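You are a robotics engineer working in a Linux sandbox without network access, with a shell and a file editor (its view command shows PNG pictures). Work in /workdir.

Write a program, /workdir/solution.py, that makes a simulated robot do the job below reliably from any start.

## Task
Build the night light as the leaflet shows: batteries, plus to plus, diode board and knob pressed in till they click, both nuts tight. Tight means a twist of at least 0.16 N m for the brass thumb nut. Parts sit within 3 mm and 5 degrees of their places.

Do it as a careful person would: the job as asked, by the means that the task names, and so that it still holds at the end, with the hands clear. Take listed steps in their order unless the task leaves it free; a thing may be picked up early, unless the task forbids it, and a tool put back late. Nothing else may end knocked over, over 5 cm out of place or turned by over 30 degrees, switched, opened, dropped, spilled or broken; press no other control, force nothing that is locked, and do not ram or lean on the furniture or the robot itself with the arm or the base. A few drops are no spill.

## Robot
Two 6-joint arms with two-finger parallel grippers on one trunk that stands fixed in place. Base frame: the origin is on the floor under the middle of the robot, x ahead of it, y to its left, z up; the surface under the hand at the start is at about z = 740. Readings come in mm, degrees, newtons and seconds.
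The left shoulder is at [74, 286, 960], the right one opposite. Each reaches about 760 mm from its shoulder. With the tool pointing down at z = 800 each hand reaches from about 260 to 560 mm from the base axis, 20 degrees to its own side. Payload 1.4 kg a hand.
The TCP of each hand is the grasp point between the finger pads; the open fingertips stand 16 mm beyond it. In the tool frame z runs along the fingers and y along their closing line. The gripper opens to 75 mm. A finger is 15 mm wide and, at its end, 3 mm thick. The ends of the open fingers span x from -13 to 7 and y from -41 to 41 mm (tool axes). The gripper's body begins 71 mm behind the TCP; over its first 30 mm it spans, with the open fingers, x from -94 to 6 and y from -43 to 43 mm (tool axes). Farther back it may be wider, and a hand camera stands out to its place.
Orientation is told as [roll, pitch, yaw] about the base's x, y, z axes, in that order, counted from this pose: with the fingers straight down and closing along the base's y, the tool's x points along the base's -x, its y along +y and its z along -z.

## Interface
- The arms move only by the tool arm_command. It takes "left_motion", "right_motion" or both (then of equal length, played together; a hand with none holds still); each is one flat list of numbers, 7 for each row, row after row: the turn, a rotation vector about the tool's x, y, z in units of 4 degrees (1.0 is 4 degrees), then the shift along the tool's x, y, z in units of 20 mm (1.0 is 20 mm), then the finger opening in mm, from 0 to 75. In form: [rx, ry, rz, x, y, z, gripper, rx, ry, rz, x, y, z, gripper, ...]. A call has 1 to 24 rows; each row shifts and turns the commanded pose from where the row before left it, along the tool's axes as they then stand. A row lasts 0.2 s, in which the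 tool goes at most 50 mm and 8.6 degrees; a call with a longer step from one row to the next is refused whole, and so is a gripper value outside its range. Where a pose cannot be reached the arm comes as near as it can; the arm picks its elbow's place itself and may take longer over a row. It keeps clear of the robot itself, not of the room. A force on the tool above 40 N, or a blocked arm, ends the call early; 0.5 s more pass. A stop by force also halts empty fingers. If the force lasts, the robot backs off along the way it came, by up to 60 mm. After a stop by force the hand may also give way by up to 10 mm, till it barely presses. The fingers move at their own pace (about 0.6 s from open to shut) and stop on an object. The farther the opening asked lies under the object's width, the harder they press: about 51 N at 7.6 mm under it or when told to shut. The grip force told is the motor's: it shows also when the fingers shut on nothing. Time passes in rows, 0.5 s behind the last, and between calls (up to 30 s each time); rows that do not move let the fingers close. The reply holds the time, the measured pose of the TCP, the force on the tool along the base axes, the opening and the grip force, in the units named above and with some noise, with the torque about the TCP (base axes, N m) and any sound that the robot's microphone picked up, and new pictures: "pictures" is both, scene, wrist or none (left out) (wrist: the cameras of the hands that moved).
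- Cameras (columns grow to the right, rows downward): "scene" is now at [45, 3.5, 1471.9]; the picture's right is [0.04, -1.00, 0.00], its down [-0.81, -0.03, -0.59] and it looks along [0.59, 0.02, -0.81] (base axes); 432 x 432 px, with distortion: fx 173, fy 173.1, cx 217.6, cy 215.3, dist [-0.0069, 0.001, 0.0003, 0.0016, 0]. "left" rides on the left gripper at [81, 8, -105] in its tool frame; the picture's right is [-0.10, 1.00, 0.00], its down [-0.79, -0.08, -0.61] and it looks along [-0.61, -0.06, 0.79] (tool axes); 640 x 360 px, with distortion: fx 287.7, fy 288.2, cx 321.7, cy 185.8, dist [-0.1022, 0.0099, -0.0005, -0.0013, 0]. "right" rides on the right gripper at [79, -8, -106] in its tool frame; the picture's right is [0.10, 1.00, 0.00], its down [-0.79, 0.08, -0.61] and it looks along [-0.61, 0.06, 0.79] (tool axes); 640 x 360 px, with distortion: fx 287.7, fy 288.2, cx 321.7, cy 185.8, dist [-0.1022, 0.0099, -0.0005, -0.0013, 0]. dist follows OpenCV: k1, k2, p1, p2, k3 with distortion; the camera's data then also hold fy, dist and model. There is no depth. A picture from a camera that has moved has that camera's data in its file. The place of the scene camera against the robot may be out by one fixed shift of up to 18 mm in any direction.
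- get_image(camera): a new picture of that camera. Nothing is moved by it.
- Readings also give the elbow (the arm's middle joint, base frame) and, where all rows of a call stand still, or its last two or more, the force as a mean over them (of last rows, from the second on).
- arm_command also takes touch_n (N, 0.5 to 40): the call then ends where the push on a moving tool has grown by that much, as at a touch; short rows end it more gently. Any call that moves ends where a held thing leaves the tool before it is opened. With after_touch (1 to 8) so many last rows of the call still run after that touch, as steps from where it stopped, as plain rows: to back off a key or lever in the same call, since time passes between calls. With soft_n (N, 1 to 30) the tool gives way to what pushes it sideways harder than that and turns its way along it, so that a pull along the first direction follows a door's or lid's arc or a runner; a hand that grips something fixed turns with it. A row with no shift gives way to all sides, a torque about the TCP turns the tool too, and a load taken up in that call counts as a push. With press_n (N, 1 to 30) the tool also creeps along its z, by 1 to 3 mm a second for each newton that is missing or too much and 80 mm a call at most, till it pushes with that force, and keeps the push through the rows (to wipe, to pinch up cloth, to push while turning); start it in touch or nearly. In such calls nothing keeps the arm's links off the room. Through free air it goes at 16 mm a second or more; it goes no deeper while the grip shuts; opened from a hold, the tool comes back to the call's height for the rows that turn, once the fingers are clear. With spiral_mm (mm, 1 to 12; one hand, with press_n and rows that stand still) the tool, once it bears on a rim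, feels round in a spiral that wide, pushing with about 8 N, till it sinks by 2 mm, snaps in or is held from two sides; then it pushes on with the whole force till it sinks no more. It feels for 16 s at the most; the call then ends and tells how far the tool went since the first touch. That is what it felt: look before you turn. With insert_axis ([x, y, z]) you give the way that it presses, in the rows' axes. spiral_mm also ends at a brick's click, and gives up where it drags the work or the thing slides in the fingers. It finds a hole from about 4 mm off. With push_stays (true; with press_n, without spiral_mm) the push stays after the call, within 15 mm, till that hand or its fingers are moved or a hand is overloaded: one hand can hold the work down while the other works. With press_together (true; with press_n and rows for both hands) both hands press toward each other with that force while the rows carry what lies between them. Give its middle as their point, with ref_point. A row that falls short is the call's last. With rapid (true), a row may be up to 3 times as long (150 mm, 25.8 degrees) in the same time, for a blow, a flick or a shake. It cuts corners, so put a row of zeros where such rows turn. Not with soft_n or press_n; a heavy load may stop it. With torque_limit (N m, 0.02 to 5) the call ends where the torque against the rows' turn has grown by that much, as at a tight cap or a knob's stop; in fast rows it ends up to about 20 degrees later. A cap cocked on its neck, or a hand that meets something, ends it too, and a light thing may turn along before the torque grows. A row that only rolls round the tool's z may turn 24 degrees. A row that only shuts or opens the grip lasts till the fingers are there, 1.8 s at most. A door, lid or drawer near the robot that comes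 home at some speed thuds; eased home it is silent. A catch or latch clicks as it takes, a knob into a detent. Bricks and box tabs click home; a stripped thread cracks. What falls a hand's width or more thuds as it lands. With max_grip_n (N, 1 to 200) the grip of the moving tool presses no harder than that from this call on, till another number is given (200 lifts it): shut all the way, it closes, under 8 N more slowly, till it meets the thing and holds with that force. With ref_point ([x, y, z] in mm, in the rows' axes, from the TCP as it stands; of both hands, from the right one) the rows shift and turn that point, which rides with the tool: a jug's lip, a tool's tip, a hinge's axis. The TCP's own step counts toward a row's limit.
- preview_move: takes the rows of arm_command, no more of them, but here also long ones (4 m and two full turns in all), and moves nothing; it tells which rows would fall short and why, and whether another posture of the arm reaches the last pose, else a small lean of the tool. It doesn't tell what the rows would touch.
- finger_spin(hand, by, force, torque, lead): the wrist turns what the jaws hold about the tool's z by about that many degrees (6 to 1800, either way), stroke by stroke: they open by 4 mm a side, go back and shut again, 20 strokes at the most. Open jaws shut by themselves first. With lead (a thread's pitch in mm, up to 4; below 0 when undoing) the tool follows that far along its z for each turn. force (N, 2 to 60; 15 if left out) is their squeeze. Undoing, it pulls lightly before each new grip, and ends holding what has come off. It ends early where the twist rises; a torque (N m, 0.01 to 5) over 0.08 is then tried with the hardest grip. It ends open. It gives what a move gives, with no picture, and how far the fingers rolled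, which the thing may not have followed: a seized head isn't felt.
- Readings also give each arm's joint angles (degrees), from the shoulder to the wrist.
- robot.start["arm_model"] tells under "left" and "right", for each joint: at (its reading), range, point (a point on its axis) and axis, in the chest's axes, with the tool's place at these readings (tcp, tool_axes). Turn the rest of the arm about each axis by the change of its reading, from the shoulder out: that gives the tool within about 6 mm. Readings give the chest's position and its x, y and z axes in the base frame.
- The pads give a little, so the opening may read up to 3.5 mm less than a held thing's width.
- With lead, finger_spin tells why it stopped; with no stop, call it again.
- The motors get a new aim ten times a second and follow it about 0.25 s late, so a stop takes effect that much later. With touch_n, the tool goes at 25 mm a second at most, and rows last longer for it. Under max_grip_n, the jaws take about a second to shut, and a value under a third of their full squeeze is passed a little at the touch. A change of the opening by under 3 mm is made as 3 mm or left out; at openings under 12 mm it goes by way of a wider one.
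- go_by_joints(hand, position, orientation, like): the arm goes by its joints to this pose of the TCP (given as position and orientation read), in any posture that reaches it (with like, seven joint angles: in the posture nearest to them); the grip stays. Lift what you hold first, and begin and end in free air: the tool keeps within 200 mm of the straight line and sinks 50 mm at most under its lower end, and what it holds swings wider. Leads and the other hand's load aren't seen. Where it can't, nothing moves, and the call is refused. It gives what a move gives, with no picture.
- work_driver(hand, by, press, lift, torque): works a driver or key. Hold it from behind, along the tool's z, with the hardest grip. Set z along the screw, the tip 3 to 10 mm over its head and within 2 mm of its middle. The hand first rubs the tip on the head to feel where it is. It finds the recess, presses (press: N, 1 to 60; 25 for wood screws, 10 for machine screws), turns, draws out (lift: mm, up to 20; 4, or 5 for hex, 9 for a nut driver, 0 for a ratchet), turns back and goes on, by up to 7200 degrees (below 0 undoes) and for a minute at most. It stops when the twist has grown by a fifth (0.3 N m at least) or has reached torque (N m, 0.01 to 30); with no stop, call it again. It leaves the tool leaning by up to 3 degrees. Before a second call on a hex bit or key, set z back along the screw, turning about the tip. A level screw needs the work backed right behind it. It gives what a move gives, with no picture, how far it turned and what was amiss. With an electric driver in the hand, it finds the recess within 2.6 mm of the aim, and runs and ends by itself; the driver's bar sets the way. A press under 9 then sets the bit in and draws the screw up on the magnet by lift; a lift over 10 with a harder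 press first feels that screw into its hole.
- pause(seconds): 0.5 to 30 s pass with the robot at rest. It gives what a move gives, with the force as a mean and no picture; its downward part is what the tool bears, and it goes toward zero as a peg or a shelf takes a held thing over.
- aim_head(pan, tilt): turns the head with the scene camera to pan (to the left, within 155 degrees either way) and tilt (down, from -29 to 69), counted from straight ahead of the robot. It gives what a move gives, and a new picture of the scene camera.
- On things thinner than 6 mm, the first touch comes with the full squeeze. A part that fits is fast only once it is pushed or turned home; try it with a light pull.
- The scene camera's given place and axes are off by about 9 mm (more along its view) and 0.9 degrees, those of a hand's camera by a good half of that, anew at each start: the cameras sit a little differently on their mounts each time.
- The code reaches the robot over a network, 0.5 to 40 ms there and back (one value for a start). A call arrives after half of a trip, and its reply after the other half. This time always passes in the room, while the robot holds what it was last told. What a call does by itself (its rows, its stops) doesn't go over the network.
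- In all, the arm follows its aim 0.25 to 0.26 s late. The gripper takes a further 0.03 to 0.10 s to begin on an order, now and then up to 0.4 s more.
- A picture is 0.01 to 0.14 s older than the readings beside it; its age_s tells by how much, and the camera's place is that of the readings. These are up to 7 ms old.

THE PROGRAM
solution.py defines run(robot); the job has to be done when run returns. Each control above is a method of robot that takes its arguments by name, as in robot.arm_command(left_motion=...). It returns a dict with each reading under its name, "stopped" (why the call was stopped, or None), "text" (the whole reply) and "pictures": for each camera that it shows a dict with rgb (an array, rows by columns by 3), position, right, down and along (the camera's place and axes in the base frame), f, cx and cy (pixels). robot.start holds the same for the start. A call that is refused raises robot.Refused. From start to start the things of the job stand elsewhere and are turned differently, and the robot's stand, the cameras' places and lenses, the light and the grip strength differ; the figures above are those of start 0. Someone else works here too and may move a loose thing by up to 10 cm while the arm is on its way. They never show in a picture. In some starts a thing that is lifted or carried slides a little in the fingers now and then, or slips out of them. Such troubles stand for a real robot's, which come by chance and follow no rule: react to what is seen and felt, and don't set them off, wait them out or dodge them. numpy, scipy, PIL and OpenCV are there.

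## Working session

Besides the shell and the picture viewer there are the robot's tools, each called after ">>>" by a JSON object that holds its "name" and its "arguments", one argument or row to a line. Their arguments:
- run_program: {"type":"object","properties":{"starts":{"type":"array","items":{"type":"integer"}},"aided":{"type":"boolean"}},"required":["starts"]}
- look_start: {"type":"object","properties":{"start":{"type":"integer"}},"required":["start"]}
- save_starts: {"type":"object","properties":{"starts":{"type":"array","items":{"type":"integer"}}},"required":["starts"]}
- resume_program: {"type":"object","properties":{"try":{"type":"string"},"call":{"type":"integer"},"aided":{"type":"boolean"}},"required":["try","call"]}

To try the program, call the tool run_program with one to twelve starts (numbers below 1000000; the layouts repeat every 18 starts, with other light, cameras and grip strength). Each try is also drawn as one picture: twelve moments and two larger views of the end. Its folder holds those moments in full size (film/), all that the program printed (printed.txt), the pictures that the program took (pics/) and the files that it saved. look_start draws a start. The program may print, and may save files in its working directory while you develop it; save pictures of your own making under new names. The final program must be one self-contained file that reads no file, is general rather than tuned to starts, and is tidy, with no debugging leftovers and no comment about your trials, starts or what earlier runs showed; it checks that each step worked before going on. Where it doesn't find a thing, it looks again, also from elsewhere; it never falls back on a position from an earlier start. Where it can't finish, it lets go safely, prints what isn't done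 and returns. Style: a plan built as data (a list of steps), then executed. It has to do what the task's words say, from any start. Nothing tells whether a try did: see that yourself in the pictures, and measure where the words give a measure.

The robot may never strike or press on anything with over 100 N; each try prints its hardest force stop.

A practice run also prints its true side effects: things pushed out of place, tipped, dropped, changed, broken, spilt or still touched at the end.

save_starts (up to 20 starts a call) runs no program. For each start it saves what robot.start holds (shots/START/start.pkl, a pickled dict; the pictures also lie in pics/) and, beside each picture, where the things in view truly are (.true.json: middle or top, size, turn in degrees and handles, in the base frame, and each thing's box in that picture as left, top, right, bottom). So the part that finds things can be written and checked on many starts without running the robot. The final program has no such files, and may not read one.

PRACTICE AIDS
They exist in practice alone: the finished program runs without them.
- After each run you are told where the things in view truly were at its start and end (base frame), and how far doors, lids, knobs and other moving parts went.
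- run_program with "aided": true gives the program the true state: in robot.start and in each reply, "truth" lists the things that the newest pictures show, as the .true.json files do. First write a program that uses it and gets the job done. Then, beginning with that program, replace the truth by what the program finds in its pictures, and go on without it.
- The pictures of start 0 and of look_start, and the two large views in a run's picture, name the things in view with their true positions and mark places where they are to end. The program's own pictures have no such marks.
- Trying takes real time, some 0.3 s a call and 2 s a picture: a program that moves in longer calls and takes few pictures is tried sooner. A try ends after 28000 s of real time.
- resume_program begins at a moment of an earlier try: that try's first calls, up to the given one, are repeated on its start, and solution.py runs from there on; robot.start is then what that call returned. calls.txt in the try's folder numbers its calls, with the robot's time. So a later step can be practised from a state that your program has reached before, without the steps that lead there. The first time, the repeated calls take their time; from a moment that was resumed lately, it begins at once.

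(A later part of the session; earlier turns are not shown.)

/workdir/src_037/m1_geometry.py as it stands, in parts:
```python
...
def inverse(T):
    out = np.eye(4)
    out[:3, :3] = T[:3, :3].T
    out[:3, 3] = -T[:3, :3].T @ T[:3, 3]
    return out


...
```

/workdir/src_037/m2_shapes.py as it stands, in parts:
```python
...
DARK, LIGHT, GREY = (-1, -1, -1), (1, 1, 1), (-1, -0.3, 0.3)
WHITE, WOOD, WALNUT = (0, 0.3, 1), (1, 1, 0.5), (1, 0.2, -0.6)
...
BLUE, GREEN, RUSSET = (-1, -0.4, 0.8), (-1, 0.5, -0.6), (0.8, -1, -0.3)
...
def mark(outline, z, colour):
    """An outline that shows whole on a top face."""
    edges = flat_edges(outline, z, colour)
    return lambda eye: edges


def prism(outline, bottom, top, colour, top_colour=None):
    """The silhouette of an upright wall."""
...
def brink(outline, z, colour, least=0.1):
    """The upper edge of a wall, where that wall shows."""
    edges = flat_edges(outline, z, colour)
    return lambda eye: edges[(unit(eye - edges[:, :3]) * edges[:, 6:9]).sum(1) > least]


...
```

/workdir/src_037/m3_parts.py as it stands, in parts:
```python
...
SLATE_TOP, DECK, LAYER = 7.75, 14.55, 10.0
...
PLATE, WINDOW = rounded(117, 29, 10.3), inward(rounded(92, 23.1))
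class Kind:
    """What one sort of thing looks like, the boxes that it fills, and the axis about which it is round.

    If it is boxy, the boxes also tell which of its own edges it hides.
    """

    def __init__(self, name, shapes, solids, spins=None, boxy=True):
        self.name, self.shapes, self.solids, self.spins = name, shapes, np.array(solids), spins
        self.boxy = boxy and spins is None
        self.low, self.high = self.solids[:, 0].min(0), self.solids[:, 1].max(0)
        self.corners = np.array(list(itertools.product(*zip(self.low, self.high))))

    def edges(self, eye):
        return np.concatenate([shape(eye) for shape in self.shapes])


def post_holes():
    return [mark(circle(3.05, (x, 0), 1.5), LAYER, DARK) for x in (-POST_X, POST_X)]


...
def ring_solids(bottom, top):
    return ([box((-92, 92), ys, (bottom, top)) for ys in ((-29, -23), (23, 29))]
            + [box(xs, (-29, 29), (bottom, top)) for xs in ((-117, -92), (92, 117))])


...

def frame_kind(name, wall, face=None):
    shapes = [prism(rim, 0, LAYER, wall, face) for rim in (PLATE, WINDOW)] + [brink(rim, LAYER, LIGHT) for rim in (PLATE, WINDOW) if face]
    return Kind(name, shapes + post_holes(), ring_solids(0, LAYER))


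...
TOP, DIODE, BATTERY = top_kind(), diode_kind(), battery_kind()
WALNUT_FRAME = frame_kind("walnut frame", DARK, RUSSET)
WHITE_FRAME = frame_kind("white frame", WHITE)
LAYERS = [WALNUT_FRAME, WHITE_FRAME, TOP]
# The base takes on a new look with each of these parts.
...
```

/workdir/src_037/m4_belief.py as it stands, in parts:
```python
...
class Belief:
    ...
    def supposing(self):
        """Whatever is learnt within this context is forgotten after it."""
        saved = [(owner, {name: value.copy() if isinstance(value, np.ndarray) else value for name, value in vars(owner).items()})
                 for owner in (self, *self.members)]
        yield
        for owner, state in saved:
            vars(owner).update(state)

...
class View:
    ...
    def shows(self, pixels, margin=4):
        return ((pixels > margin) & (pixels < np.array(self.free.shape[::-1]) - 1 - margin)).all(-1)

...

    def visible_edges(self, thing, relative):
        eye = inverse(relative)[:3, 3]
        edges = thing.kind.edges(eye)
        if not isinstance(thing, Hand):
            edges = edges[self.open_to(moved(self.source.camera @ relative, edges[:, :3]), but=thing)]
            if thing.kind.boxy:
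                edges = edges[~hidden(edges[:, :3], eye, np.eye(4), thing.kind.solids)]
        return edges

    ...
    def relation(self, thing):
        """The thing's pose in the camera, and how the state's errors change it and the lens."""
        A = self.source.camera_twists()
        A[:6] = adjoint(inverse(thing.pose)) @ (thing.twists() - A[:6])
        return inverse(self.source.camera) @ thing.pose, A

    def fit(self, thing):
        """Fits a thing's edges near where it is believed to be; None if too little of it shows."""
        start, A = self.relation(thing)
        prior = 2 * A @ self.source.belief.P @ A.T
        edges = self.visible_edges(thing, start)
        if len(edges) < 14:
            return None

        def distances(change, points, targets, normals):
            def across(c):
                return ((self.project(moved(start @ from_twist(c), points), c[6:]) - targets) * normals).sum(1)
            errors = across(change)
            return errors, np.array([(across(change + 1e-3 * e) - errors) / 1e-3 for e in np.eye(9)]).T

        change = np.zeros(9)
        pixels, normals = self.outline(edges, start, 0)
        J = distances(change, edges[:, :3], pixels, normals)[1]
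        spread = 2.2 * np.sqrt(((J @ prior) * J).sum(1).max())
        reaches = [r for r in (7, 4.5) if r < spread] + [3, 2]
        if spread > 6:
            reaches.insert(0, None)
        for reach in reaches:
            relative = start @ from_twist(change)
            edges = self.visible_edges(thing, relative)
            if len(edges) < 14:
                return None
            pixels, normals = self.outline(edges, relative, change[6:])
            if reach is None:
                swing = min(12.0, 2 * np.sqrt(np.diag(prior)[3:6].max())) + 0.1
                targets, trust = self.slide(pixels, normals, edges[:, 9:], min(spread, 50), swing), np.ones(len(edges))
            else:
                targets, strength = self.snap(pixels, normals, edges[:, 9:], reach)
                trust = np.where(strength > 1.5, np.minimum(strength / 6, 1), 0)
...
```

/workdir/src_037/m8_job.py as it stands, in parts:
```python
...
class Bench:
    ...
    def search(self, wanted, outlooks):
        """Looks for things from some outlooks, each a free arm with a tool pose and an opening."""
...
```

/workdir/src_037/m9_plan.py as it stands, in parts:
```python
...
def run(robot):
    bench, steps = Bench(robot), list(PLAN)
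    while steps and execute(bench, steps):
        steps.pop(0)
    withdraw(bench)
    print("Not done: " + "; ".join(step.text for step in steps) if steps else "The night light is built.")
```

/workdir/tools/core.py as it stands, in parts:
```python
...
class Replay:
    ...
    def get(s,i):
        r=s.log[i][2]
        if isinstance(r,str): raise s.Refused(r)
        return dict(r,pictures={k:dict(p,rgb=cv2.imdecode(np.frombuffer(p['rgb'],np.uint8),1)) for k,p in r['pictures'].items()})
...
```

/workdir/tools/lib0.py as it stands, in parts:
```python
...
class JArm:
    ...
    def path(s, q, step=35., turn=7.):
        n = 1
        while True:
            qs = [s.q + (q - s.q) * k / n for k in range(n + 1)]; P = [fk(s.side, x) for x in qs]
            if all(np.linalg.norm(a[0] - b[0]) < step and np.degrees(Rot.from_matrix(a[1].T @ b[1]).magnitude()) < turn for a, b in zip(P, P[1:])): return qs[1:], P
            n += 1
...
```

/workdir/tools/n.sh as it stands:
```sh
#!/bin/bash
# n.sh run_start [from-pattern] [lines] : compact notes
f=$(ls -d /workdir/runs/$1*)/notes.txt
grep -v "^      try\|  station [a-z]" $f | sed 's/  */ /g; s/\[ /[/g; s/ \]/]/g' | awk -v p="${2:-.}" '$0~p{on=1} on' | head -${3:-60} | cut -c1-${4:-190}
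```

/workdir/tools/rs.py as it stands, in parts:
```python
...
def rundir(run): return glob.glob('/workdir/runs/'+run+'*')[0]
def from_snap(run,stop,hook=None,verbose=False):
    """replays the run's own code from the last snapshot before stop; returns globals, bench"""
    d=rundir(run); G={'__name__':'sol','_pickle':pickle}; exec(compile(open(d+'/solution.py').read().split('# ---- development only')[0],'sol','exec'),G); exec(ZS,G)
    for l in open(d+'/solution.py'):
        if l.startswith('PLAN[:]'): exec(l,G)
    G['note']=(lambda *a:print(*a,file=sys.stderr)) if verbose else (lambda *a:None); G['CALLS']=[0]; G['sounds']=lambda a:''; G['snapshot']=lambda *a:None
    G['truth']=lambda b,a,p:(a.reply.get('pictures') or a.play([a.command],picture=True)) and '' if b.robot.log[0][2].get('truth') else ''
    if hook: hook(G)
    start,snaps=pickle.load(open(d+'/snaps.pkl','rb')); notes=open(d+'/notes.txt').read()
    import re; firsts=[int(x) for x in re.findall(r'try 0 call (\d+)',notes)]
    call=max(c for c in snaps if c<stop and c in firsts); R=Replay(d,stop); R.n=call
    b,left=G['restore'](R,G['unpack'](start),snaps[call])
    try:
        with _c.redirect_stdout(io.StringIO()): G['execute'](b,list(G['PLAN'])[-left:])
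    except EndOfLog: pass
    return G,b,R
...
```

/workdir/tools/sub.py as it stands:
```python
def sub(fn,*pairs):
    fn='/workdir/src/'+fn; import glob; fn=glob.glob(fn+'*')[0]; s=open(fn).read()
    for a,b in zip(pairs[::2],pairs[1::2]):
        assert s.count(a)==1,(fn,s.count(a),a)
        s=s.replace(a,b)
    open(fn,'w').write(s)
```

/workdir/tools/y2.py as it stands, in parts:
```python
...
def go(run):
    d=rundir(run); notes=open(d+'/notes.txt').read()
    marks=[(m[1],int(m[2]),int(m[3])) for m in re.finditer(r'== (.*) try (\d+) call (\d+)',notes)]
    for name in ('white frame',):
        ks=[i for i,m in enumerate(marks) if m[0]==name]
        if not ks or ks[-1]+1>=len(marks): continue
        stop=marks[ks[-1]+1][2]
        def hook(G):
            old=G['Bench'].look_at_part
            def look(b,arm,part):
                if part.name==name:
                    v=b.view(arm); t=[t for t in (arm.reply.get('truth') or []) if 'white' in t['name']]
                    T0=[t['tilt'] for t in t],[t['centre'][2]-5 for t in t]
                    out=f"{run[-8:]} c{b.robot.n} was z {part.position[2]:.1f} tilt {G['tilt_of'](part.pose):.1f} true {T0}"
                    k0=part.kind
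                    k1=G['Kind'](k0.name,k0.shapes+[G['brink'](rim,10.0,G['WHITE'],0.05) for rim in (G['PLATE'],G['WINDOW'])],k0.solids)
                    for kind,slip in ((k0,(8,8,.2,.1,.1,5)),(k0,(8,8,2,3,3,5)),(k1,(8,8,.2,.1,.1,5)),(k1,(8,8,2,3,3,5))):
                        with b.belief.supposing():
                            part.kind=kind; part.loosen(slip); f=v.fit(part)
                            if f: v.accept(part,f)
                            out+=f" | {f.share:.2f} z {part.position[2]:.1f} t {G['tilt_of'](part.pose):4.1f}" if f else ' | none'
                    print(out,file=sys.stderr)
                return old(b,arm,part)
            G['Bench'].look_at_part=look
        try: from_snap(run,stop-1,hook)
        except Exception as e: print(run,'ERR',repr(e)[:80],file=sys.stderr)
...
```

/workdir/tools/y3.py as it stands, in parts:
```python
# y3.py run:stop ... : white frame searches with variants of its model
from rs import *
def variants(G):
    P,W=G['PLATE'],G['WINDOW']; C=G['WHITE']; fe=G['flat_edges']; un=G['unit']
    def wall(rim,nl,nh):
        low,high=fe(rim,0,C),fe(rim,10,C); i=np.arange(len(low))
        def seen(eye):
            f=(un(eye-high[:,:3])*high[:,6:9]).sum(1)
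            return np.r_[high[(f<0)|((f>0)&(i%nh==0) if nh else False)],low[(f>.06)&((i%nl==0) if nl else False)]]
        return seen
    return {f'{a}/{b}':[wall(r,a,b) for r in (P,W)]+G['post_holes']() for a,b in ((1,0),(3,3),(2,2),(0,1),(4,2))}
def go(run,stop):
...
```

```bash
cd /workdir; cat > tools/y4.py <<'E'
# y4.py run... : every track of the white frame, with variants of its model
from rs import *
import re
def go(run):
    d=rundir(run); notes=open(d+'/notes.txt').read()
    marks=[(m[1],int(m[2]),int(m[3])) for m in re.finditer(r'== (.*) try (\d+) call (\d+)',notes)]
    ks=[i for i,m in enumerate(marks) if m[0]=='white frame']; stop=marks[ks[-1]+1][2]
    def hook(G):
        P,W=G['PLATE'],G['WINDOW']; C=G['WHITE']; k=G['WHITE_FRAME']; own=k.shapes
        V=[own,[G['mark'](r,10.,C) for r in (P,W)]+G['post_holes']()]
        old=G['View'].track
        def track(v,thing,*a,**kw):
            if thing.kind is k:
                arm=v.source; t=[t for t in (arm.reply.get('truth') or []) if 'white' in t['name']]
                out=f"{run[-2:]} c{arm.robot.n} {'H' if thing.holder is arm else '-'} true {[(x['centre'],x['tilt']) for x in t]}"
                for sh in V:
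                    with arm.belief.supposing():
                        k.shapes=sh; msg=[]; G['note']=lambda *x:msg.append(x[1]); r=old(v,thing,*a,**kw); G['note']=lambda *x:None
                        out+=f" | {msg[0]} {G['moved'](thing.pose,(0,0,5)).round(1)} t {G['tilt_of'](thing.pose):.1f}"
                k.shapes=own; print(re.sub(' +',' ',out).replace('.0,',',').replace('slip ','s'),file=sys.stderr)
            return old(v,thing,*a,**kw)
        G['View'].track=track
    from_snap(run,stop-1,hook)
for r in sys.argv[1:]: go(r)
E
(timeout 570 python3 tools/y4.py 037_start72 037_start74 037_start75 037_start84 > /tmp/a.txt 2>&1 &  timeout 570 python3 tools/y4.py 037_start79 037_start81 037_start85  > /tmp/b.txt 2>&1; wait); cat /tmp/a.txt /tmp/b.txt
```

```text
72 c205 - true [([588, 418, 754.0], 12)] | 0.99/319/1.5 s0 [588.8 418.8 753.8] t 11.7 | 0.99/339/1.8 s0 [588.7 418.8 753.9] t 11.7
72 c206 - true [([588, 418, 754.0], 12)] | 0.99/293/1.3 s0 [588.8 418.8 753.9] t 11.7 | 0.92/275/1.5 s0 [588.8 418.8 753.9] t 11.7
72 c211 H true [([581, 413, 773.0], 13)] | 0.93/227/2.0 s0 [583.2 414.1 774.7] t 12.5 | 0.88/213/2.0 s0 [583.4 414.3 774.5] t 12.4
72 c213 H true [([401, 317, 776.0], 2)] | 0.93/225/0.7 s0 [399.6 316.3 776.2] t 2.2 | 0.87/211/0.9 s0 [399.6 316.3 776.2] t 2.2
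72 c218 - true [([412, 318, 761.0], 0)] | 0.96/300/1.0 s0 [410.2 318.9 761.1] t 0.0 | 1.00/312/1.0 s0 [410.2 318.9 761.1] t 0.0
72 c220 - true [([412, 318, 761.0], 0)] | 0.93/284/0.8 s0.25 [410.4 318.8 761.2] t 0.6 | 0.94/309/1.3 s0 [410.3 318.7 761. ] t 0.0
72 c221 - true [([412, 318, 761.0], 0)] | 0.96/255/2.0 s0 [411. 318.9 761.1] t 0.4 | 0.90/232/2.1 s1 [411.4 319.6 762. ] t 8.2
72 c225 H true [([412, 318, 788.0], 0)] | 0.72/136/0.9 s0 [411.2 318. 789.1] t 0.8 | 0.74/139/1.2 s0 [410.7 318.1 788.6] t 0.6
72 c227 H true [([392, 24, 817.0], 1)] | 0.96/181/1.1 s0 [391.3 24.2 816.9] t 0.7 | 0.60/112/1.1 s0 [391.3 24.2 816.9] t 0.7
72 c229 H true [([397, 23, 806.0], 1)] | 0.94/185/0.8 s0 [396.5 23.4 806.3] t 1.2 | 0.63/122/0.9 s0 [396.5 23.4 806.3] t 1.2
72 c235 H true [([398, 24, 806.0], 1)] | 0.96/191/0.8 s0 [397.2 24.7 806.6] t 1.2 | 0.61/118/1.1 s0 [397.2 24.7 806.6] t 1.2
72 c237 H true [([397, 24, 806.0], 1)] | 0.93/184/0.7 s0 [396.9 24.3 806.3] t 1.2 | 0.61/117/1.0 s0 [396.9 24.3 806.3] t 1.2
72 c239 H true [([395, 26, 796.0], 1)] | 0.89/175/1.0 s0 [394.7 26.1 796.4] t 0.5 | 0.75/147/1.0 s0.25 [394.4 26.2 795.4] t 1.1
72 c241 H true [([396, 26, 774.0], 1)] | 0.85/156/1.5 s0 [395.1 25.6 774.1] t 0.2 | 0.77/142/0.8 s0 [395.1 25.6 774.1] t 0.2
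74 c287 - true [([435, 442, 758.0], 3)] | 0.95/292/1.6 s0.25 [434.2 444.2 759.2] t 4.2 | 0.95/280/2.6 s0 [434.3 443.5 758.1] t 3.7
74 c288 - true [([435, 442, 758.0], 3)] | 0.99/225/2.1 s0 [434.5 444. 758.9] t 4.0 | 0.95/230/2.6 s0 [434.5 444. 758.7] t 4.0
74 c293 H true [([433, 440, 780.0], 3)] | 0.72/136/2.2 s0 [432.6 442.2 777.6] t 5.3 | 0.77/140/1.6 s0 [431.8 441.5 780. ] t 3.3
74 c296 H true [([349, 50, 819.0], 1)] | 0.99/179/4.5 s0 [348.4 51.4 815.8] t 0.8 | 0.75/144/1.7 s0.25 [348.4 50.9 813.8] t 0.7
74 c298 H true [([353, 45, 809.0], 3)] | 1.00/180/4.5 s0 [353.6 46.3 806.5] t 1.2 | 0.65/119/4.1 s0 [353.6 46.3 806.5] t 1.2
74 c304 H true [([352, 47, 809.0], 2)] | 1.00/180/4.5 s0 [352.6 48.3 806.3] t 0.9 | 0.73/141/1.8 s0.25 [352.5 47.8 804.5] t 0.9
74 c308 H true [([352, 45, 809.0], 3)] | 1.00/181/4.5 s0 [352. 45.8 806.5] t 0.9 | 0.74/141/0.5 s1 [352.3 44.9 804.3] t 1.0
74 c312 H true [([353, 46, 809.0], 2)] | 0.99/180/4.5 s0 [353.5 47.4 806.5] t 1.1 | 0.75/144/1.8 s0.25 [353.4 46.9 804.5] t 1.1
74 c317 H true [([349, 48, 798.0], 1)] | 0.94/170/4.6 s0 [349.7 49.2 795.3] t 0.8 | 0.68/124/3.5 s0 [349.7 49.2 795.3] t 0.8
74 c320 H true [([351, 48, 776.0], 2)] | 0.84/147/4.9 s0 [350.8 49. 773.6] t 0.3 | 0.91/156/4.4 s0 [350.8 49. 773.6] t 0.3
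75 c196 - true [([614, 367, 756.0], 11)] | 0.99/345/4.0 s0 [613.3 366.6 757.3] t 10.8 | 0.99/354/4.0 s0 [613.4 366.5 757.4] t 10.8
75 c197 - true [([614, 367, 756.0], 11)] | 0.99/280/2.4 s0 [613.5 366.7 757.1] t 10.8 | 0.99/284/2.6 s0 [613.5 366.7 757.2] t 10.8
75 c201 H true [([600, 366, 770.0], 13)] | 0.94/228/0.5 s0 [601.3 366.5 771. ] t 12.4 | 0.96/226/0.3 s0 [601.4 366.5 771. ] t 12.3
75 c203 H true [([463, 71, 762.0], 1)] | 0.72/168/0.7 s0 [462.7 70.1 761.9] t 1.1 | 0.98/224/0.6 s0 [462.7 70.1 761.9] t 1.1
75 c208 - true [([472, 75, 745.0], 0)] | 0.69/147/1.2 s0 [472.2 74.3 745.2] t 0.0 | 0.99/273/0.7 s0 [472.7 74.3 745. ] t 0.0
75 c210 - true [([472, 75, 745.0], 0)] | 0.85/265/1.7 s1 [472.9 74.4 748.2] t 4.5 | 1.00/323/0.6 s0 [472.6 74.3 745.2] t 0.0
75 c211 - true [([472, 75, 745.0], 0)] | 0.71/218/2.1 s0 [472.1 74. 747.3] t 4.3 | 0.99/298/4.1 s0 [471.8 74.1 746.3] t 3.0
75 c216 H true [([472, 75, 769.0], 0)] | 0.70/142/3.4 s0 [471.2 73.1 773.7] t 2.6 | 0.96/208/2.9 s0 [471.5 73.9 769.1] t 0.5
75 c218 H true [([376, 1, 811.0], 3)] | 0.97/184/2.6 s0.25 [375.5 -0.3 811.2] t 2.8 | 0.87/187/2.4 s0.25 [375.3 -0.3 810.8] t 2.8
75 c220 H true [([377, 1, 805.0], 1)] | 0.97/186/0.8 s0 [377.2 0.2 804.8] t 0.4 | 0.87/187/0.9 s0.25 [377. 0.2 804.1] t 0.8
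75 c225 H true [([379, 1, 805.0], 1)] | 0.97/185/0.8 s0 [378.5 -0.3 804.6] t 0.7 | 0.91/196/1.1 s0.25 [378.2 -0.3 803.6] t 1.1
75 c227 H true [([378, 0, 805.0], 1)] | 0.97/184/0.8 s0 [378.3 -0.4 804.7] t 0.7 | 0.91/197/1.1 s0.25 [378. -0.5 803.8] t 1.1
75 c231 H true [([377, 2, 792.0], 1)] | 0.98/185/0.7 s0 [376.9 1.2 792.7] t 0.5 | 0.89/193/1.1 s0.25 [376.5 1.3 791.7] t 0.8
75 c233 H true [([377, 1, 773.0], 0)] | 0.96/175/1.2 s0 [376.7 0.8 773.4] t 0.1 | 0.91/190/1.6 s0 [376.7 0.8 773.4] t 0.1
84 c202 - true [([503, 440, 761.0], 0)] | 0.93/291/1.0 s0 [503.7 439.2 761.4] t 0.4 | 0.80/258/1.7 s0 [503.9 439.3 761.1] t 0.5
84 c203 - true [([503, 440, 761.0], 0)] | 0.84/226/1.8 s0 [503.7 439.1 761.4] t 0.4 | 0.82/220/2.4 s0 [503.7 439.1 761.2] t 0.4
84 c209 H true [([499, 439, 780.0], 1)] | 0.73/137/0.5 s0 [500.1 437.9 779.6] t 0.3 | 0.51/88/2.3 s0 [498.3 437.9 779.4] t 1.5
84 c211 H true [([386, 98, 819.0], 1)] | 0.97/184/1.9 s0 [385.8 96.5 818.4] t 0.3 | 0.61/115/2.8 s0 [385.8 96.5 818.4] t 0.3
84 c213 H true [([390, 99, 806.0], 0)] | 0.92/173/1.4 s0 [389.1 97.5 805.5] t 0.7 | 0.71/132/0.9 s0 [389.1 97.5 805.5] t 0.7
84 c217 H true [([391, 102, 806.0], 1)] | 0.94/176/1.5 s0 [389.9 100.6 805.8] t 1.2 | 0.66/123/1.2 s0 [389.9 100.6 805.8] t 1.2
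84 c223 H true [([390, 102, 806.0], 0)] | 0.93/175/1.5 s0 [389.1 100.1 805.6] t 1.0 | 0.66/123/1.5 s0 [389.1 100.1 805.6] t 1.0
84 c226 H true [([391, 101, 806.0], 1)] | 0.85/161/1.2 s0 [390.3 99.3 806. ] t 1.2 | 0.73/135/0.9 s0 [390.3 99.3 806. ] t 1.2
84 c228 H true [([388, 103, 797.0], 1)] | 0.92/172/1.2 s0 [387.6 101.2 796.5] t 0.9 | 0.77/142/1.0 s0 [387.6 101.2 796.5] t 0.9
84 c231 H true [([388, 101, 773.0], 0)] | 0.83/143/2.6 s0.25 [387.6 100.3 775. ] t 1.8 | 0.97/173/0.7 s0 [387.9 100.1 772.8] t 0.2
79 c222 - true [([634, 550, 755.0], 11)] | 0.93/292/1.7 s0 [632.9 550.8 754.4] t 10.8 | 0.97/340/2.1 s0 [632.7 550.7 754.5] t 10.8
79 c223 - true [([634, 550, 755.0], 11)] | 0.81/227/0.6 s0 [632.9 550.7 754.4] t 10.8 | 0.98/285/1.7 s0 [633. 550.8 754.4] t 10.8
79 c228 H true [([617, 545, 765.0], 11)] | 0.98/173/0.6 s0 [616.2 546.6 765.7] t 10.6 | 0.97/221/0.4 s0 [615.8 546.5 765.7] t 10.7
79 c230 H true [([432, 484, 776.0], 2)] | 0.98/173/0.5 s0 [431.7 484.3 776.1] t 1.4 | 0.97/224/1.5 s0 [431.7 484.3 776.1] t 1.4
79 c235 - true [([440, 490, 761.0], 0)] | 0.96/284/1.1 s0 [439.2 489.8 760.8] t 0.0 | 0.98/293/0.8 s0 [439.6 489.8 760.9] t 0.0
79 c238 - true [([440, 490, 761.0], 0)] | 0.99/281/2.0 s0 [438.3 490. 761.1] t 0.0 | 0.89/255/0.9 s1 [437.2 490.2 759.1] t 1.9
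79 c239 - true [([440, 490, 761.0], 0)] | 0.78/187/1.8 s0 [438.5 489.9 761.2] t 0.0 | 0.79/189/1.8 s0 [438.7 489.9 761. ] t 0.0
79 c244 H true [([437, 489, 784.0], 1)] | 0.72/129/1.0 s0 [435.8 488.5 784.2] t 0.5 | 0.55/98/1.0 s0 [435.7 488.4 783.9] t 1.0
79 c246 H true [([399, 142, 812.0], 3)] | 0.98/188/1.1 s0.25 [398.2 141.8 812.6] t 2.8 | 0.69/127/3.3 s0 [398.6 141.9 815. ] t 0.4
79 c248 H true [([405, 140, 807.0], 1)] | 0.86/166/0.9 s0 [405. 139.8 807.2] t 1.1 | 0.82/153/0.9 s0 [405. 139.8 807.2] t 1.1
79 c254 H true [([404, 139, 808.0], 1)] | 0.92/176/0.7 s0 [404. 138.2 807.5] t 1.3 | 0.83/155/0.9 s0 [404. 138.2 807.5] t 1.3
79 c256 H true [([404, 139, 808.0], 1)] | 0.89/171/0.7 s0 [404.4 139. 807.6] t 1.2 | 0.80/150/0.9 s0 [404.4 139. 807.6] t 1.2
79 c258 H true [([401, 141, 795.0], 1)] | 0.89/172/0.7 s0 [400.7 140.7 795.4] t 0.8 | 0.79/150/1.3 s0 [400.7 140.7 795.4] t 0.8
79 c261 H true [([402, 141, 773.0], 0)] | 0.79/144/1.1 s0 [401.7 140.6 773. ] t 0.2 | 0.95/170/1.0 s0 [401.7 140.6 773. ] t 0.2
81 c214 - true [([585, 403, 756.0], 15)] | 1.00/335/1.5 s0 [586.8 402.5 755.7] t 14.0 | 0.98/331/1.7 s0 [586.8 402.5 755.7] t 14.0
81 c215 - true [([585, 403, 756.0], 15)] | 1.00/277/1.3 s0 [586.8 402.5 755.7] t 14.0 | 1.00/272/1.4 s0 [586.8 402.5 755.6] t 14.0
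81 c221 H true [([571, 402, 767.0], 16)] | 0.99/218/0.6 s0 [573.8 401.7 767. ] t 15.8 | 0.85/188/0.5 s0 [574.2 401.6 766.7] t 15.7
81 c223 H true [([546, 332, 778.0], 1)] | 0.82/181/0.8 s0 [548.4 330.8 777.9] t 1.0 | 0.97/210/0.7 s0 [548.4 330.8 777.9] t 1.0
81 c228 - true [([553, 333, 761.0], 0)] | 0.80/233/1.2 s0 [554.4 332.4 760.9] t 0.0 | 1.00/283/1.2 s0 [554.2 332.4 760.9] t 0.0
81 c230 - true [([553, 333, 761.0], 0)] | 0.95/296/1.3 s0 [554.3 332.8 760.9] t 0.0 | 0.90/318/1.2 s0 [554.6 332.7 760.8] t 0.0
81 c231 - true [([553, 333, 761.0], 0)] | 0.93/254/1.1 s0 [554.3 332.7 760.9] t 0.0 | 0.77/213/0.9 s0 [554.4 332.7 760.8] t 0.0
81 c236 H true [([550, 333, 782.0], 1)] | 0.74/156/0.6 s0 [551.9 332.3 781.8] t 0.8 | 0.67/140/0.7 s0 [551.9 332.3 782. ] t 1.3
81 c239 H true [([391, 25, 817.0], 0)] | 0.97/212/0.8 s0 [391. 24.9 816.8] t 0.6 | 0.65/138/1.2 s0 [391. 24.9 816.8] t 0.6
81 c241 H true [([395, 23, 806.0], 1)] | 0.97/211/0.9 s0 [395.5 22.6 805.3] t 1.0 | 0.65/138/1.3 s0 [395.5 22.6 805.3] t 1.0
81 c247 H true [([392, 24, 806.0], 1)] | 0.96/209/0.7 s0 [392.6 23.6 805.5] t 0.4 | 0.64/137/1.1 s0 [392.6 23.6 805.5] t 0.4
81 c250 H true [([394, 23, 806.0], 1)] | 0.97/208/1.1 s0 [394.1 22.7 805.6] t 0.7 | 0.65/138/1.3 s0 [394.1 22.7 805.6] t 0.7
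81 c252 H true [([392, 24, 806.0], 1)] | 0.96/210/0.7 s0 [392.7 23.7 805.3] t 0.4 | 0.64/137/1.2 s0 [392.7 23.7 805.3] t 0.4
81 c256 H true [([391, 25, 796.0], 0)] | 0.94/200/1.0 s0 [391.5 24.2 794.5] t 0.6 | 0.67/143/1.2 s0 [391.5 24.2 794.5] t 0.6
81 c258 H true [([392, 25, 775.0], 0)] | 0.86/153/2.0 s0 [390.9 23.4 772.5] t 0.7 | 0.94/187/1.4 s0 [390.9 23.4 772.5] t 0.7
85 c288 - true [([602, 296, 761.0], 0)] | 0.86/203/4.4 s0 [603.4 295.8 760.7] t 0.5 | 0.85/205/2.5 s0.25 [607.7 295.4 760.6] t 0.2
85 c289 - true [([601, 296, 761.0], 0)] | 0.99/163/3.0 s0 [603.2 295.7 760.8] t 0.4 | 0.79/132/3.0 s0 [603.3 295.7 760.8] t 0.4
85 c294 - true [([601, 296, 761.0], 0)] | 0.90/304/4.4 s0 [604.2 295.7 760.7] t 0.5 | 0.88/314/4.4 s0 [604.2 295.7 760.6] t 0.5
85 c295 - true [([601, 296, 761.0], 0)] | 0.92/318/2.6 s0 [604.4 295.7 760.6] t 0.5 | 0.88/317/3.0 s0 [604.5 295.7 760.6] t 0.5
85 c302 H true [([424, 273, 804.0], 0)] | 0.45/147/4.8 s0.25 [428.4 270.4 787.6] t 4.4 | 0.36/125/2.3 s0 [425.1 274.2 784.9] t 0.3
85 c307 - true [([425, 277, 761.0], 0)] | 0.94/282/1.6 s0 [425.8 275.4 761.2] t 0.0 | 1.00/345/1.1 s0 [425.6 275.4 761.1] t 0.0
85 c310 - true [([425, 277, 761.0], 0)] | 0.88/246/1.2 s0 [426.1 276. 761.3] t 0.0 | 0.87/251/2.3 s0 [426.3 275.8 761.1] t 0.0
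85 c311 - true [([425, 277, 761.0], 0)] | 0.91/223/1.0 s0 [426.3 276. 761.4] t 0.0 | 0.95/230/2.6 s0 [426.3 276. 761.3] t 0.0
85 c315 H true [([425, 277, 787.0], 0)] | 0.61/105/0.8 s0 [426.2 276.3 788.1] t 0.4 | 0.56/103/2.0 s0 [425.6 275.5 784. ] t 2.7
85 c318 H true [([450, -37, 815.0], 0)] | 1.00/174/1.0 s0 [450. -38.3 816. ] t 0.5 | 0.78/134/1.2 s0 [450. -38.3 816. ] t 0.5
85 c320 H true [([454, -40, 806.0], 1)] | 1.00/175/1.0 s0 [454.2 -41.2 806.6] t 0.9 | 0.77/133/1.2 s0 [454.2 -41.2 806.6] t 0.9
85 c326 H true [([452, -37, 803.0], 0)] | 1.00/175/1.0 s0 [451.8 -37.8 804.1] t 0.1 | 0.79/136/1.1 s0 [451.8 -37.8 804.1] t 0.1
85 c332 H true [([453, -38, 803.0], 1)] | 1.00/175/1.0 s0 [453.1 -38.5 803.5] t 0.4 | 0.78/135/1.2 s0 [453.1 -38.5 803.5] t 0.4
85 c336 H true [([452, -36, 793.0], 0)] | 1.00/174/1.0 s0 [451.8 -37.1 794. ] t 0.4 | 0.80/138/1.3 s0 [451.8 -37.1 794. ] t 0.4
85 c340 H true [([452, -36, 773.0], 0)] | 0.81/130/1.9 s0 [451.9 -37.5 773.8] t 0.4 | 0.98/162/1.3 s0 [451.9 -37.5 773.8] t 0.4
```

```bash
cd /workdir; python3 - <<'E'
import sys; sys.path.insert(0,'tools')
from sub import sub
sub('m3','''    If it is boxy, the boxes also tell which of its own edges it hides.
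    """

    def __init__(self, name, shapes, solids, spins=None, boxy=True):
        self.name, self.shapes, self.solids, self.spins = name, shapes, np.array(solids), spins
''','''    If it is boxy, the boxes also tell which of its own edges it hides. In other light it may show other shapes.
    """

    def __init__(self, name, shapes, solids, spins=None, boxy=True, other_shapes=None):
        self.name, self.solids, self.spins = name, np.array(solids), spins
        self.looks = [shapes, other_shapes] if other_shapes else [shapes]
''','''    def edges(self, eye):
        return np.concatenate([shape(eye) for shape in self.shapes])
''','''    def edges(self, eye, look=0):
        return np.concatenate([shape(eye) for shape in self.looks[look]])
''','''def frame_kind(name, wall, face=None):
    shapes = [prism(rim, 0, LAYER, wall, face) for rim in (PLATE, WINDOW)] + [brink(rim, LAYER, LIGHT) for rim in (PLATE, WINDOW) if face]
    return Kind(name, shapes + post_holes(), ring_solids(0, LAYER))
''','''def walnut_frame_kind():
    shapes = [shape for rim in (PLATE, WINDOW) for shape in (prism(rim, 0, LAYER, DARK, RUSSET), brink(rim, LAYER, LIGHT))]
    return Kind("walnut frame", shapes + post_holes(), ring_solids(0, LAYER))


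def white_frame_kind():
    """Its walls show where they are lit or stand before something dark; else only its face does."""
    walls, face = [prism(rim, 0, LAYER, WHITE) for rim in (PLATE, WINDOW)], [mark(rim, LAYER, WHITE) for rim in (PLATE, WINDOW)]
    return Kind("white frame", walls + post_holes(), ring_solids(0, LAYER), other_shapes=face + post_holes())
''','''WALNUT_FRAME = frame_kind("walnut frame", DARK, RUSSET)
WHITE_FRAME = frame_kind("white frame", WHITE)
''','''WALNUT_FRAME, WHITE_FRAME = walnut_frame_kind(), white_frame_kind()
''')
sub('m4','''    def visible_edges(self, thing, relative):
        eye = inverse(relative)[:3, 3]
        edges = thing.kind.edges(eye)
''','''    def visible_edges(self, thing, relative, look=0):
        eye = inverse(relative)[:3, 3]
        edges = thing.kind.edges(eye, look)
''','''        """Fits a thing's edges near where it is believed to be; None if too little of it shows."""
        start, A = self.relation(thing)
        prior = 2 * A @ self.source.belief.P @ A.T
        edges = self.visible_edges(thing, start)
''','''        """Fits a thing's edges near where it is believed to be; None if too little of it shows."""
        fits = [self.fit_look(thing, look) for look in range(len(thing.kind.looks))]
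        return max(filter(None, fits), key=lambda found: (found.surprise < 5, found.share), default=None)

    def fit_look(self, thing, look):
        start, A = self.relation(thing)
        prior = 2 * A @ self.source.belief.P @ A.T
        edges = self.visible_edges(thing, start, look)
''','''            edges = self.visible_edges(thing, relative)
            if len(edges) < 14:''','''            edges = self.visible_edges(thing, relative, look)
            if len(edges) < 14:''')
E
grep -n "\.shapes" src/*.py; grep -H "  found " runs/03[5-7]*/notes.txt | sed 's/runs\///; s/\/notes.txt//; s/  */ /g' | python3 -c "
import sys,re,collections
D=collections.defaultdict(list)
for l in sys.stdin:
    m=re.search(r'(\S+): found (.*) (True|False) \[(.*)\] \[(.*)\]',l); t=[float(x) for x in m[5].split()]; p=[float(x) for x in m[4].split()]
    s=t[0]/max(sum(t),1); D[m[2]].append(s)
    if (s<0.76 or m[3]=='False') and 'white' not in m[2]: print(m[1],m[2],m[3],[round(x) for x in p],t,round(s,2))
import numpy as np
for k,v in D.items(): print(k,len(v),np.percentile(v,[0,10,50]).round(2))
"
```

```text
035_start125 frame board True [415, 342, 740, 0, 0, 83] [1116.0, 359.0] 0.76
035_start55 frame board True [467, 416, 740, 0, 0, 3] [944.0, 385.0] 0.71
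035_start55 nut True [442, -239, 746, 0, 0, 0] [372.0, 150.0] 0.71
035_start60 knob True [553, -148, 740, 0, 0, 0] [299.0, 116.0] 0.72
035_start68 walnut frame True [290, 554, 748, -14, -12, 90] [1254.0, 408.0] 0.75
035_start68 battery True [308, 0, 747, 0, 0, -175] [321.0, 150.0] 0.68
035_start68 nut True [394, -173, 744, -9, -5, -1] [352.45, 126.0] 0.74
base 28 [0.82 0.86 0.89]
pane board 44 [0.85 0.88 0.94]
frame board 27 [0.71 0.77 0.83]
top plate 27 [0.92 0.93 0.97]
walnut frame 24 [0.75 0.83 0.87]
white frame 37 [0.   0.7  0.89]
orange pane 27 [0.87 0.87 0.89]
green pane 27 [0.9  0.91 0.91]
blue pane 28 [0.8  0.84 0.87]
diode board 26 [0.96 0.97 0.98]
battery 51 [0.68 0.84 0.88]
nut 54 [0.71 0.87 0.97]
knob 29 [0.72 0.85 0.95]
```

```bash
cd /workdir; tools/n.sh 037_start82 "== second battery, plus to plus try 0" 200 210 | grep -v "^ \[[0-9]*[lr]\] base True 0.[89]" | head -95
```

```text
== second battery, plus to plus try 0 call 75 t 148
 station 129 [414.77 0. 743. 0. 0. -90.] 82.0 79.1
 base: left cost 2.1 final True
 steer 0 miss 1.19 [0. 0. 0. -0.04 -0.36 0.]
 grasp err [-1.19 1.07 -0.39 -0.33 0.34 -0.05]
 in hand [1.29 -0.04 0.2 0.15 -0.27 0.15] 57.6 [-0.4, 0.2, -9.2]
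 battery: right cost 13.7 final False gap 8.0 tool [-0. -4.17 13.68 15.69 -15.69 89.] goal [488.77 -50. 747. 0. 0. -90.]
 [96r] battery True 0.91/67/1.8 slip 0 
 [97r] battery True 0.90/69/1.4 slip 0 
 steer 0 miss 1.94 [0. 0. 0. 0.42 -0.12 0.]
 grasp err [-0.57 1.07 0.02 -0.17 -0.3 0.08]
 [101r] battery True 0.86/44/0.6 slip 0 
 in hand [0.43 0.08 0.12 0.11 0.37 0.26] 49.3 [0.2, -0.8, -2.3]
 [103r] battery True 0.78/40/2.0 slip 0 
 [108r] battery True 0.99/76/0.4 slip 0 
 battery: right cost 3.3 final True gap 8.0 tool [17.17 -0. 14.18 31.26 -0. 177.27] goal [403.77 63.68 768.08 -0. -0. -89.43]
 [110r] battery True 0.85/62/1.0 slip 0 
 [111r] battery True 0.76/55/1.9 slip 1 
 steer 2 miss 1.78 [0. 0. 0. -0.12 -0.52 0.]
 grasp err [1.15 -1.39 -1.3 0.16 -0.04 0.2]
 [118r] battery True 0.55/11/1.5 slip 0 
 in hand [-2.06 0.18 0.92 -0.35 0.37 -0.83] 13.1 [-1.2, 0.0, -2.2]
 [120r] battery True 1.00/18/3.8 slip 0.25 
 [123r] battery True 0.88/15/2.9 slip 0 
 steer 5 miss 0.46 [0. 0.7 0. 0.09 -0.06 0.01]
 [129r] battery True 1.00/17/2.8 slip 0 
 steer 5 miss 0.65 [0. 0.72 0. -0.13 0.08 0.01]
 [135r] battery True 1.00/19/2.9 slip 0 
 steer 5 miss 0.60 [0. 0.74 0. 0.13 -0.03 0.]
 [141r] battery True 1.00/18/2.9 slip 0 
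 steer 1 miss 0.49 [0. 0.72 0. 0.04 -0.13 0.01]
 hover [-1.31 2.04 16.34] 6.036758483397648 [45. 50. 75. 38. 76. -47.] [-0.19 -0.51 -0.11 -0.11 -0.08 0.05]
 sunk [0.6 -0.27 8.08] -2.215523858290112 [-0.9, -0.5, 1.0]
 [144r] battery True 0.85/17/2.7 slip 0 
 landed [0. 0.] [0.38 -0.22 8.42] -1.8810026298843923 TRUE [-59. -12. 36.] yaw 0.0 tilt 1 base [416.0, 3.0, 769.0] -90.0
 press 4 [0.5, 1.4, 3.4] [403.42 46.67 787.4] []
 press 8 [-0.6, -0.3, 6.6] [403.12 47.55 782.91] []
 press 12 [-2.4, -0.6, 12.2] [402.46 47.17 780.46] []
 press 17 [-1.0, 0.0, 20.3] [401.62 46.7 779.61] []
 press 22 [-2.4, -2.2, 25.8] [400.3 45.58 777.73] []
 press 27 [-1.5, -1.7, 29.2] [397.86 43.21 771.53] []
 press 31 [-0.7, -0.5, 6.7] [402.25 48.51 780.97] ['stops so far: 1', 'stopped in row 3 (right hand): the arm was blocked (hand on something outside); the commanded pose is now the measured one']
 post 0.12049342644428226 [335.4 230.87 822.06 -19.89 -15.26 14.76]
 [158l] battery True 0.77/30/0.7 slip 0 
 [158r] battery True 1.00/20/2.3 slip 0 
 side True slide [2.31 0. -4.82 0. 1.15 0.] before [1.04 0.23 -2.88 -0.07 0.78 -0.21]
 [158r] battery True 1.00/19/2.1 slip 0 
 [162r] battery True 0.94/15/1.4 slip 0 
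 steer 5 miss 0.87 [0. 0.64 0. -0.19 0.01 0.03]
 [168r] battery True 1.00/19/2.2 slip 0 
 steer 4 miss 0.34 [0. 0.54 0. -0.08 -0. 0.01]
 [173r] base True 0.78/171/1.6 slip 0 
 [173r] battery True 0.94/17/1.9 slip 0 
 steer 1 miss 0.26 [0. 0.54 0. 0.04 -0.06 -0.02]
 [175r] base True 0.79/172/1.4 slip 0 
 [175r] battery True 1.00/19/2.2 slip 0 
 steer 0 miss 0.35 [0. 0.53 0. -0.06 0.05 -0.04]
 hover [-1.23 1.26 14.72] 4.417450837511751 [44. 50. 75. 38. 74. -48.] [-0.19 -0.51 -0.3 -0.06 -0.08 0.05]
 sunk [-0.37 -0.08 10.15] -0.15036006694685966 [-2.9, -1.8, 2.5]
 rubbed [-0.45 -0.66 9.54] -0.755362401773823 [-1.2, -2.1, 5.1]
 rubbed [-0.46 -0.49 9.46] -0.8431415118868699 [-3.0, -2.4, 5.6]
 rubbed [-0.37 -0.57 9.38] -0.9244393728392879 [-2.2, -1.3, 5.9]
 [180r] base True 0.79/169/0.6 slip 0 
 [180r] battery True 1.00/19/2.3 slip 0 
 landed [-0.32 0.28] [-0.12 0.36 10.09] -0.21066081346907595 TRUE [-66.22 -11.85 36.] yaw 1.0 tilt 1 base [414.0, 0.0, 769.0] -89.0
 [184r] battery True 0.93/14/1.7 slip 0 
 steer 2 miss 0.18 [0. 1.05 0. -0.03 0. -0.07]
 [188r] battery True 1.00/19/2.6 slip 0 
 steer 2 miss 0.41 [0. 0.51 0. 0.05 0.1 -0.12]
 [191r] battery True 1.00/19/2.2 slip 0 
 steer 1 miss 0.42 [0. 0.48 0. -0.04 0.11 0.03]
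 [193r] battery True 1.00/19/2.2 slip 0 
 steer 0 miss 0.26 [0. 0.47 0. -0.01 -0.07 0.06]
 hover [-0.17 1.4 14.25] 3.9484708910069912 [45. 50. 76. 38. 76. -48.] [-0.11 -0.51 -0.22 -0.13 -0.21 0.05]
 sunk [0.84 0.56 10.63] 0.33280422017855926 [-3.3, -2.4, 3.5]
 rubbed [0.83 0.23 10.24] -0.06413949705722644 [-0.9, -1.1, 5.7]
 [196r] battery True 1.00/19/2.4 slip 0 
 landed [0.63 0.19] [0.62 0.61 10.57] 0.27208670143170366 TRUE [-65.22 -11.86 36.] yaw 1.0 tilt 1 base [414.0, 0.0, 769.0] -89.0
 [200r] battery True 1.00/17/2.0 slip 0 
 steer 3 miss 0.14 [0. 1.06 0. -0.02 0.03 0.05]
 [205r] battery True 1.00/19/2.2 slip 0 
 steer 3 miss 0.43 [0. 0.7 0. -0.08 -0.06 -0.02]
 [209r] battery True 1.00/19/2.2 slip 0 
 steer 0 miss 0.25 [0. 0.69 0. 0. 0.07 0.02]
 hover [-2.47 1.38 16.12] 5.82218134103266 [45. 50. 75. 38. 75. -47.] [-0.11 -0.31 -0.22 0.04 -0.13 0.05]
 sunk [-1.12 -0.45 10.09] -0.2126689218109732 [-1.0, -0.2, 3.0]
 rubbed [-1.26 -0.92 9.4] -0.895974701399723 [-3.2, -2.6, 4.8]
 rubbed [-1.28 -0.91 9.32] -0.9769146488896467 [-3.1, -3.0, 4.2]
 rubbed [-1.79 -0.29 9.33] -0.9721580903074027 [-3.7, -3.2, 5.9]
 [214r] battery True 1.00/19/2.5 slip 0 
 landed [-0.89 -0.02] [-1.88 -0.04 10.22] -0.07774965901205633 TRUE [-67.22 -11.83 36.] yaw 1.0 tilt 1 base [414.0, 0.0, 769.0] -89.0
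 post 0.13746090994218157 [295.95 211.02 836.27 -17.88 -17.88 29.52]
 [220l] battery True 0.72/34/1.1 slip 0 
 [220r] battery True 0.70/14/1.2 slip 0 
 side True slide [-7.86 0. 2.65 0. 0.19 0.] before [0.12 0.03 -0.15 0.06 0.09 0.16]
```

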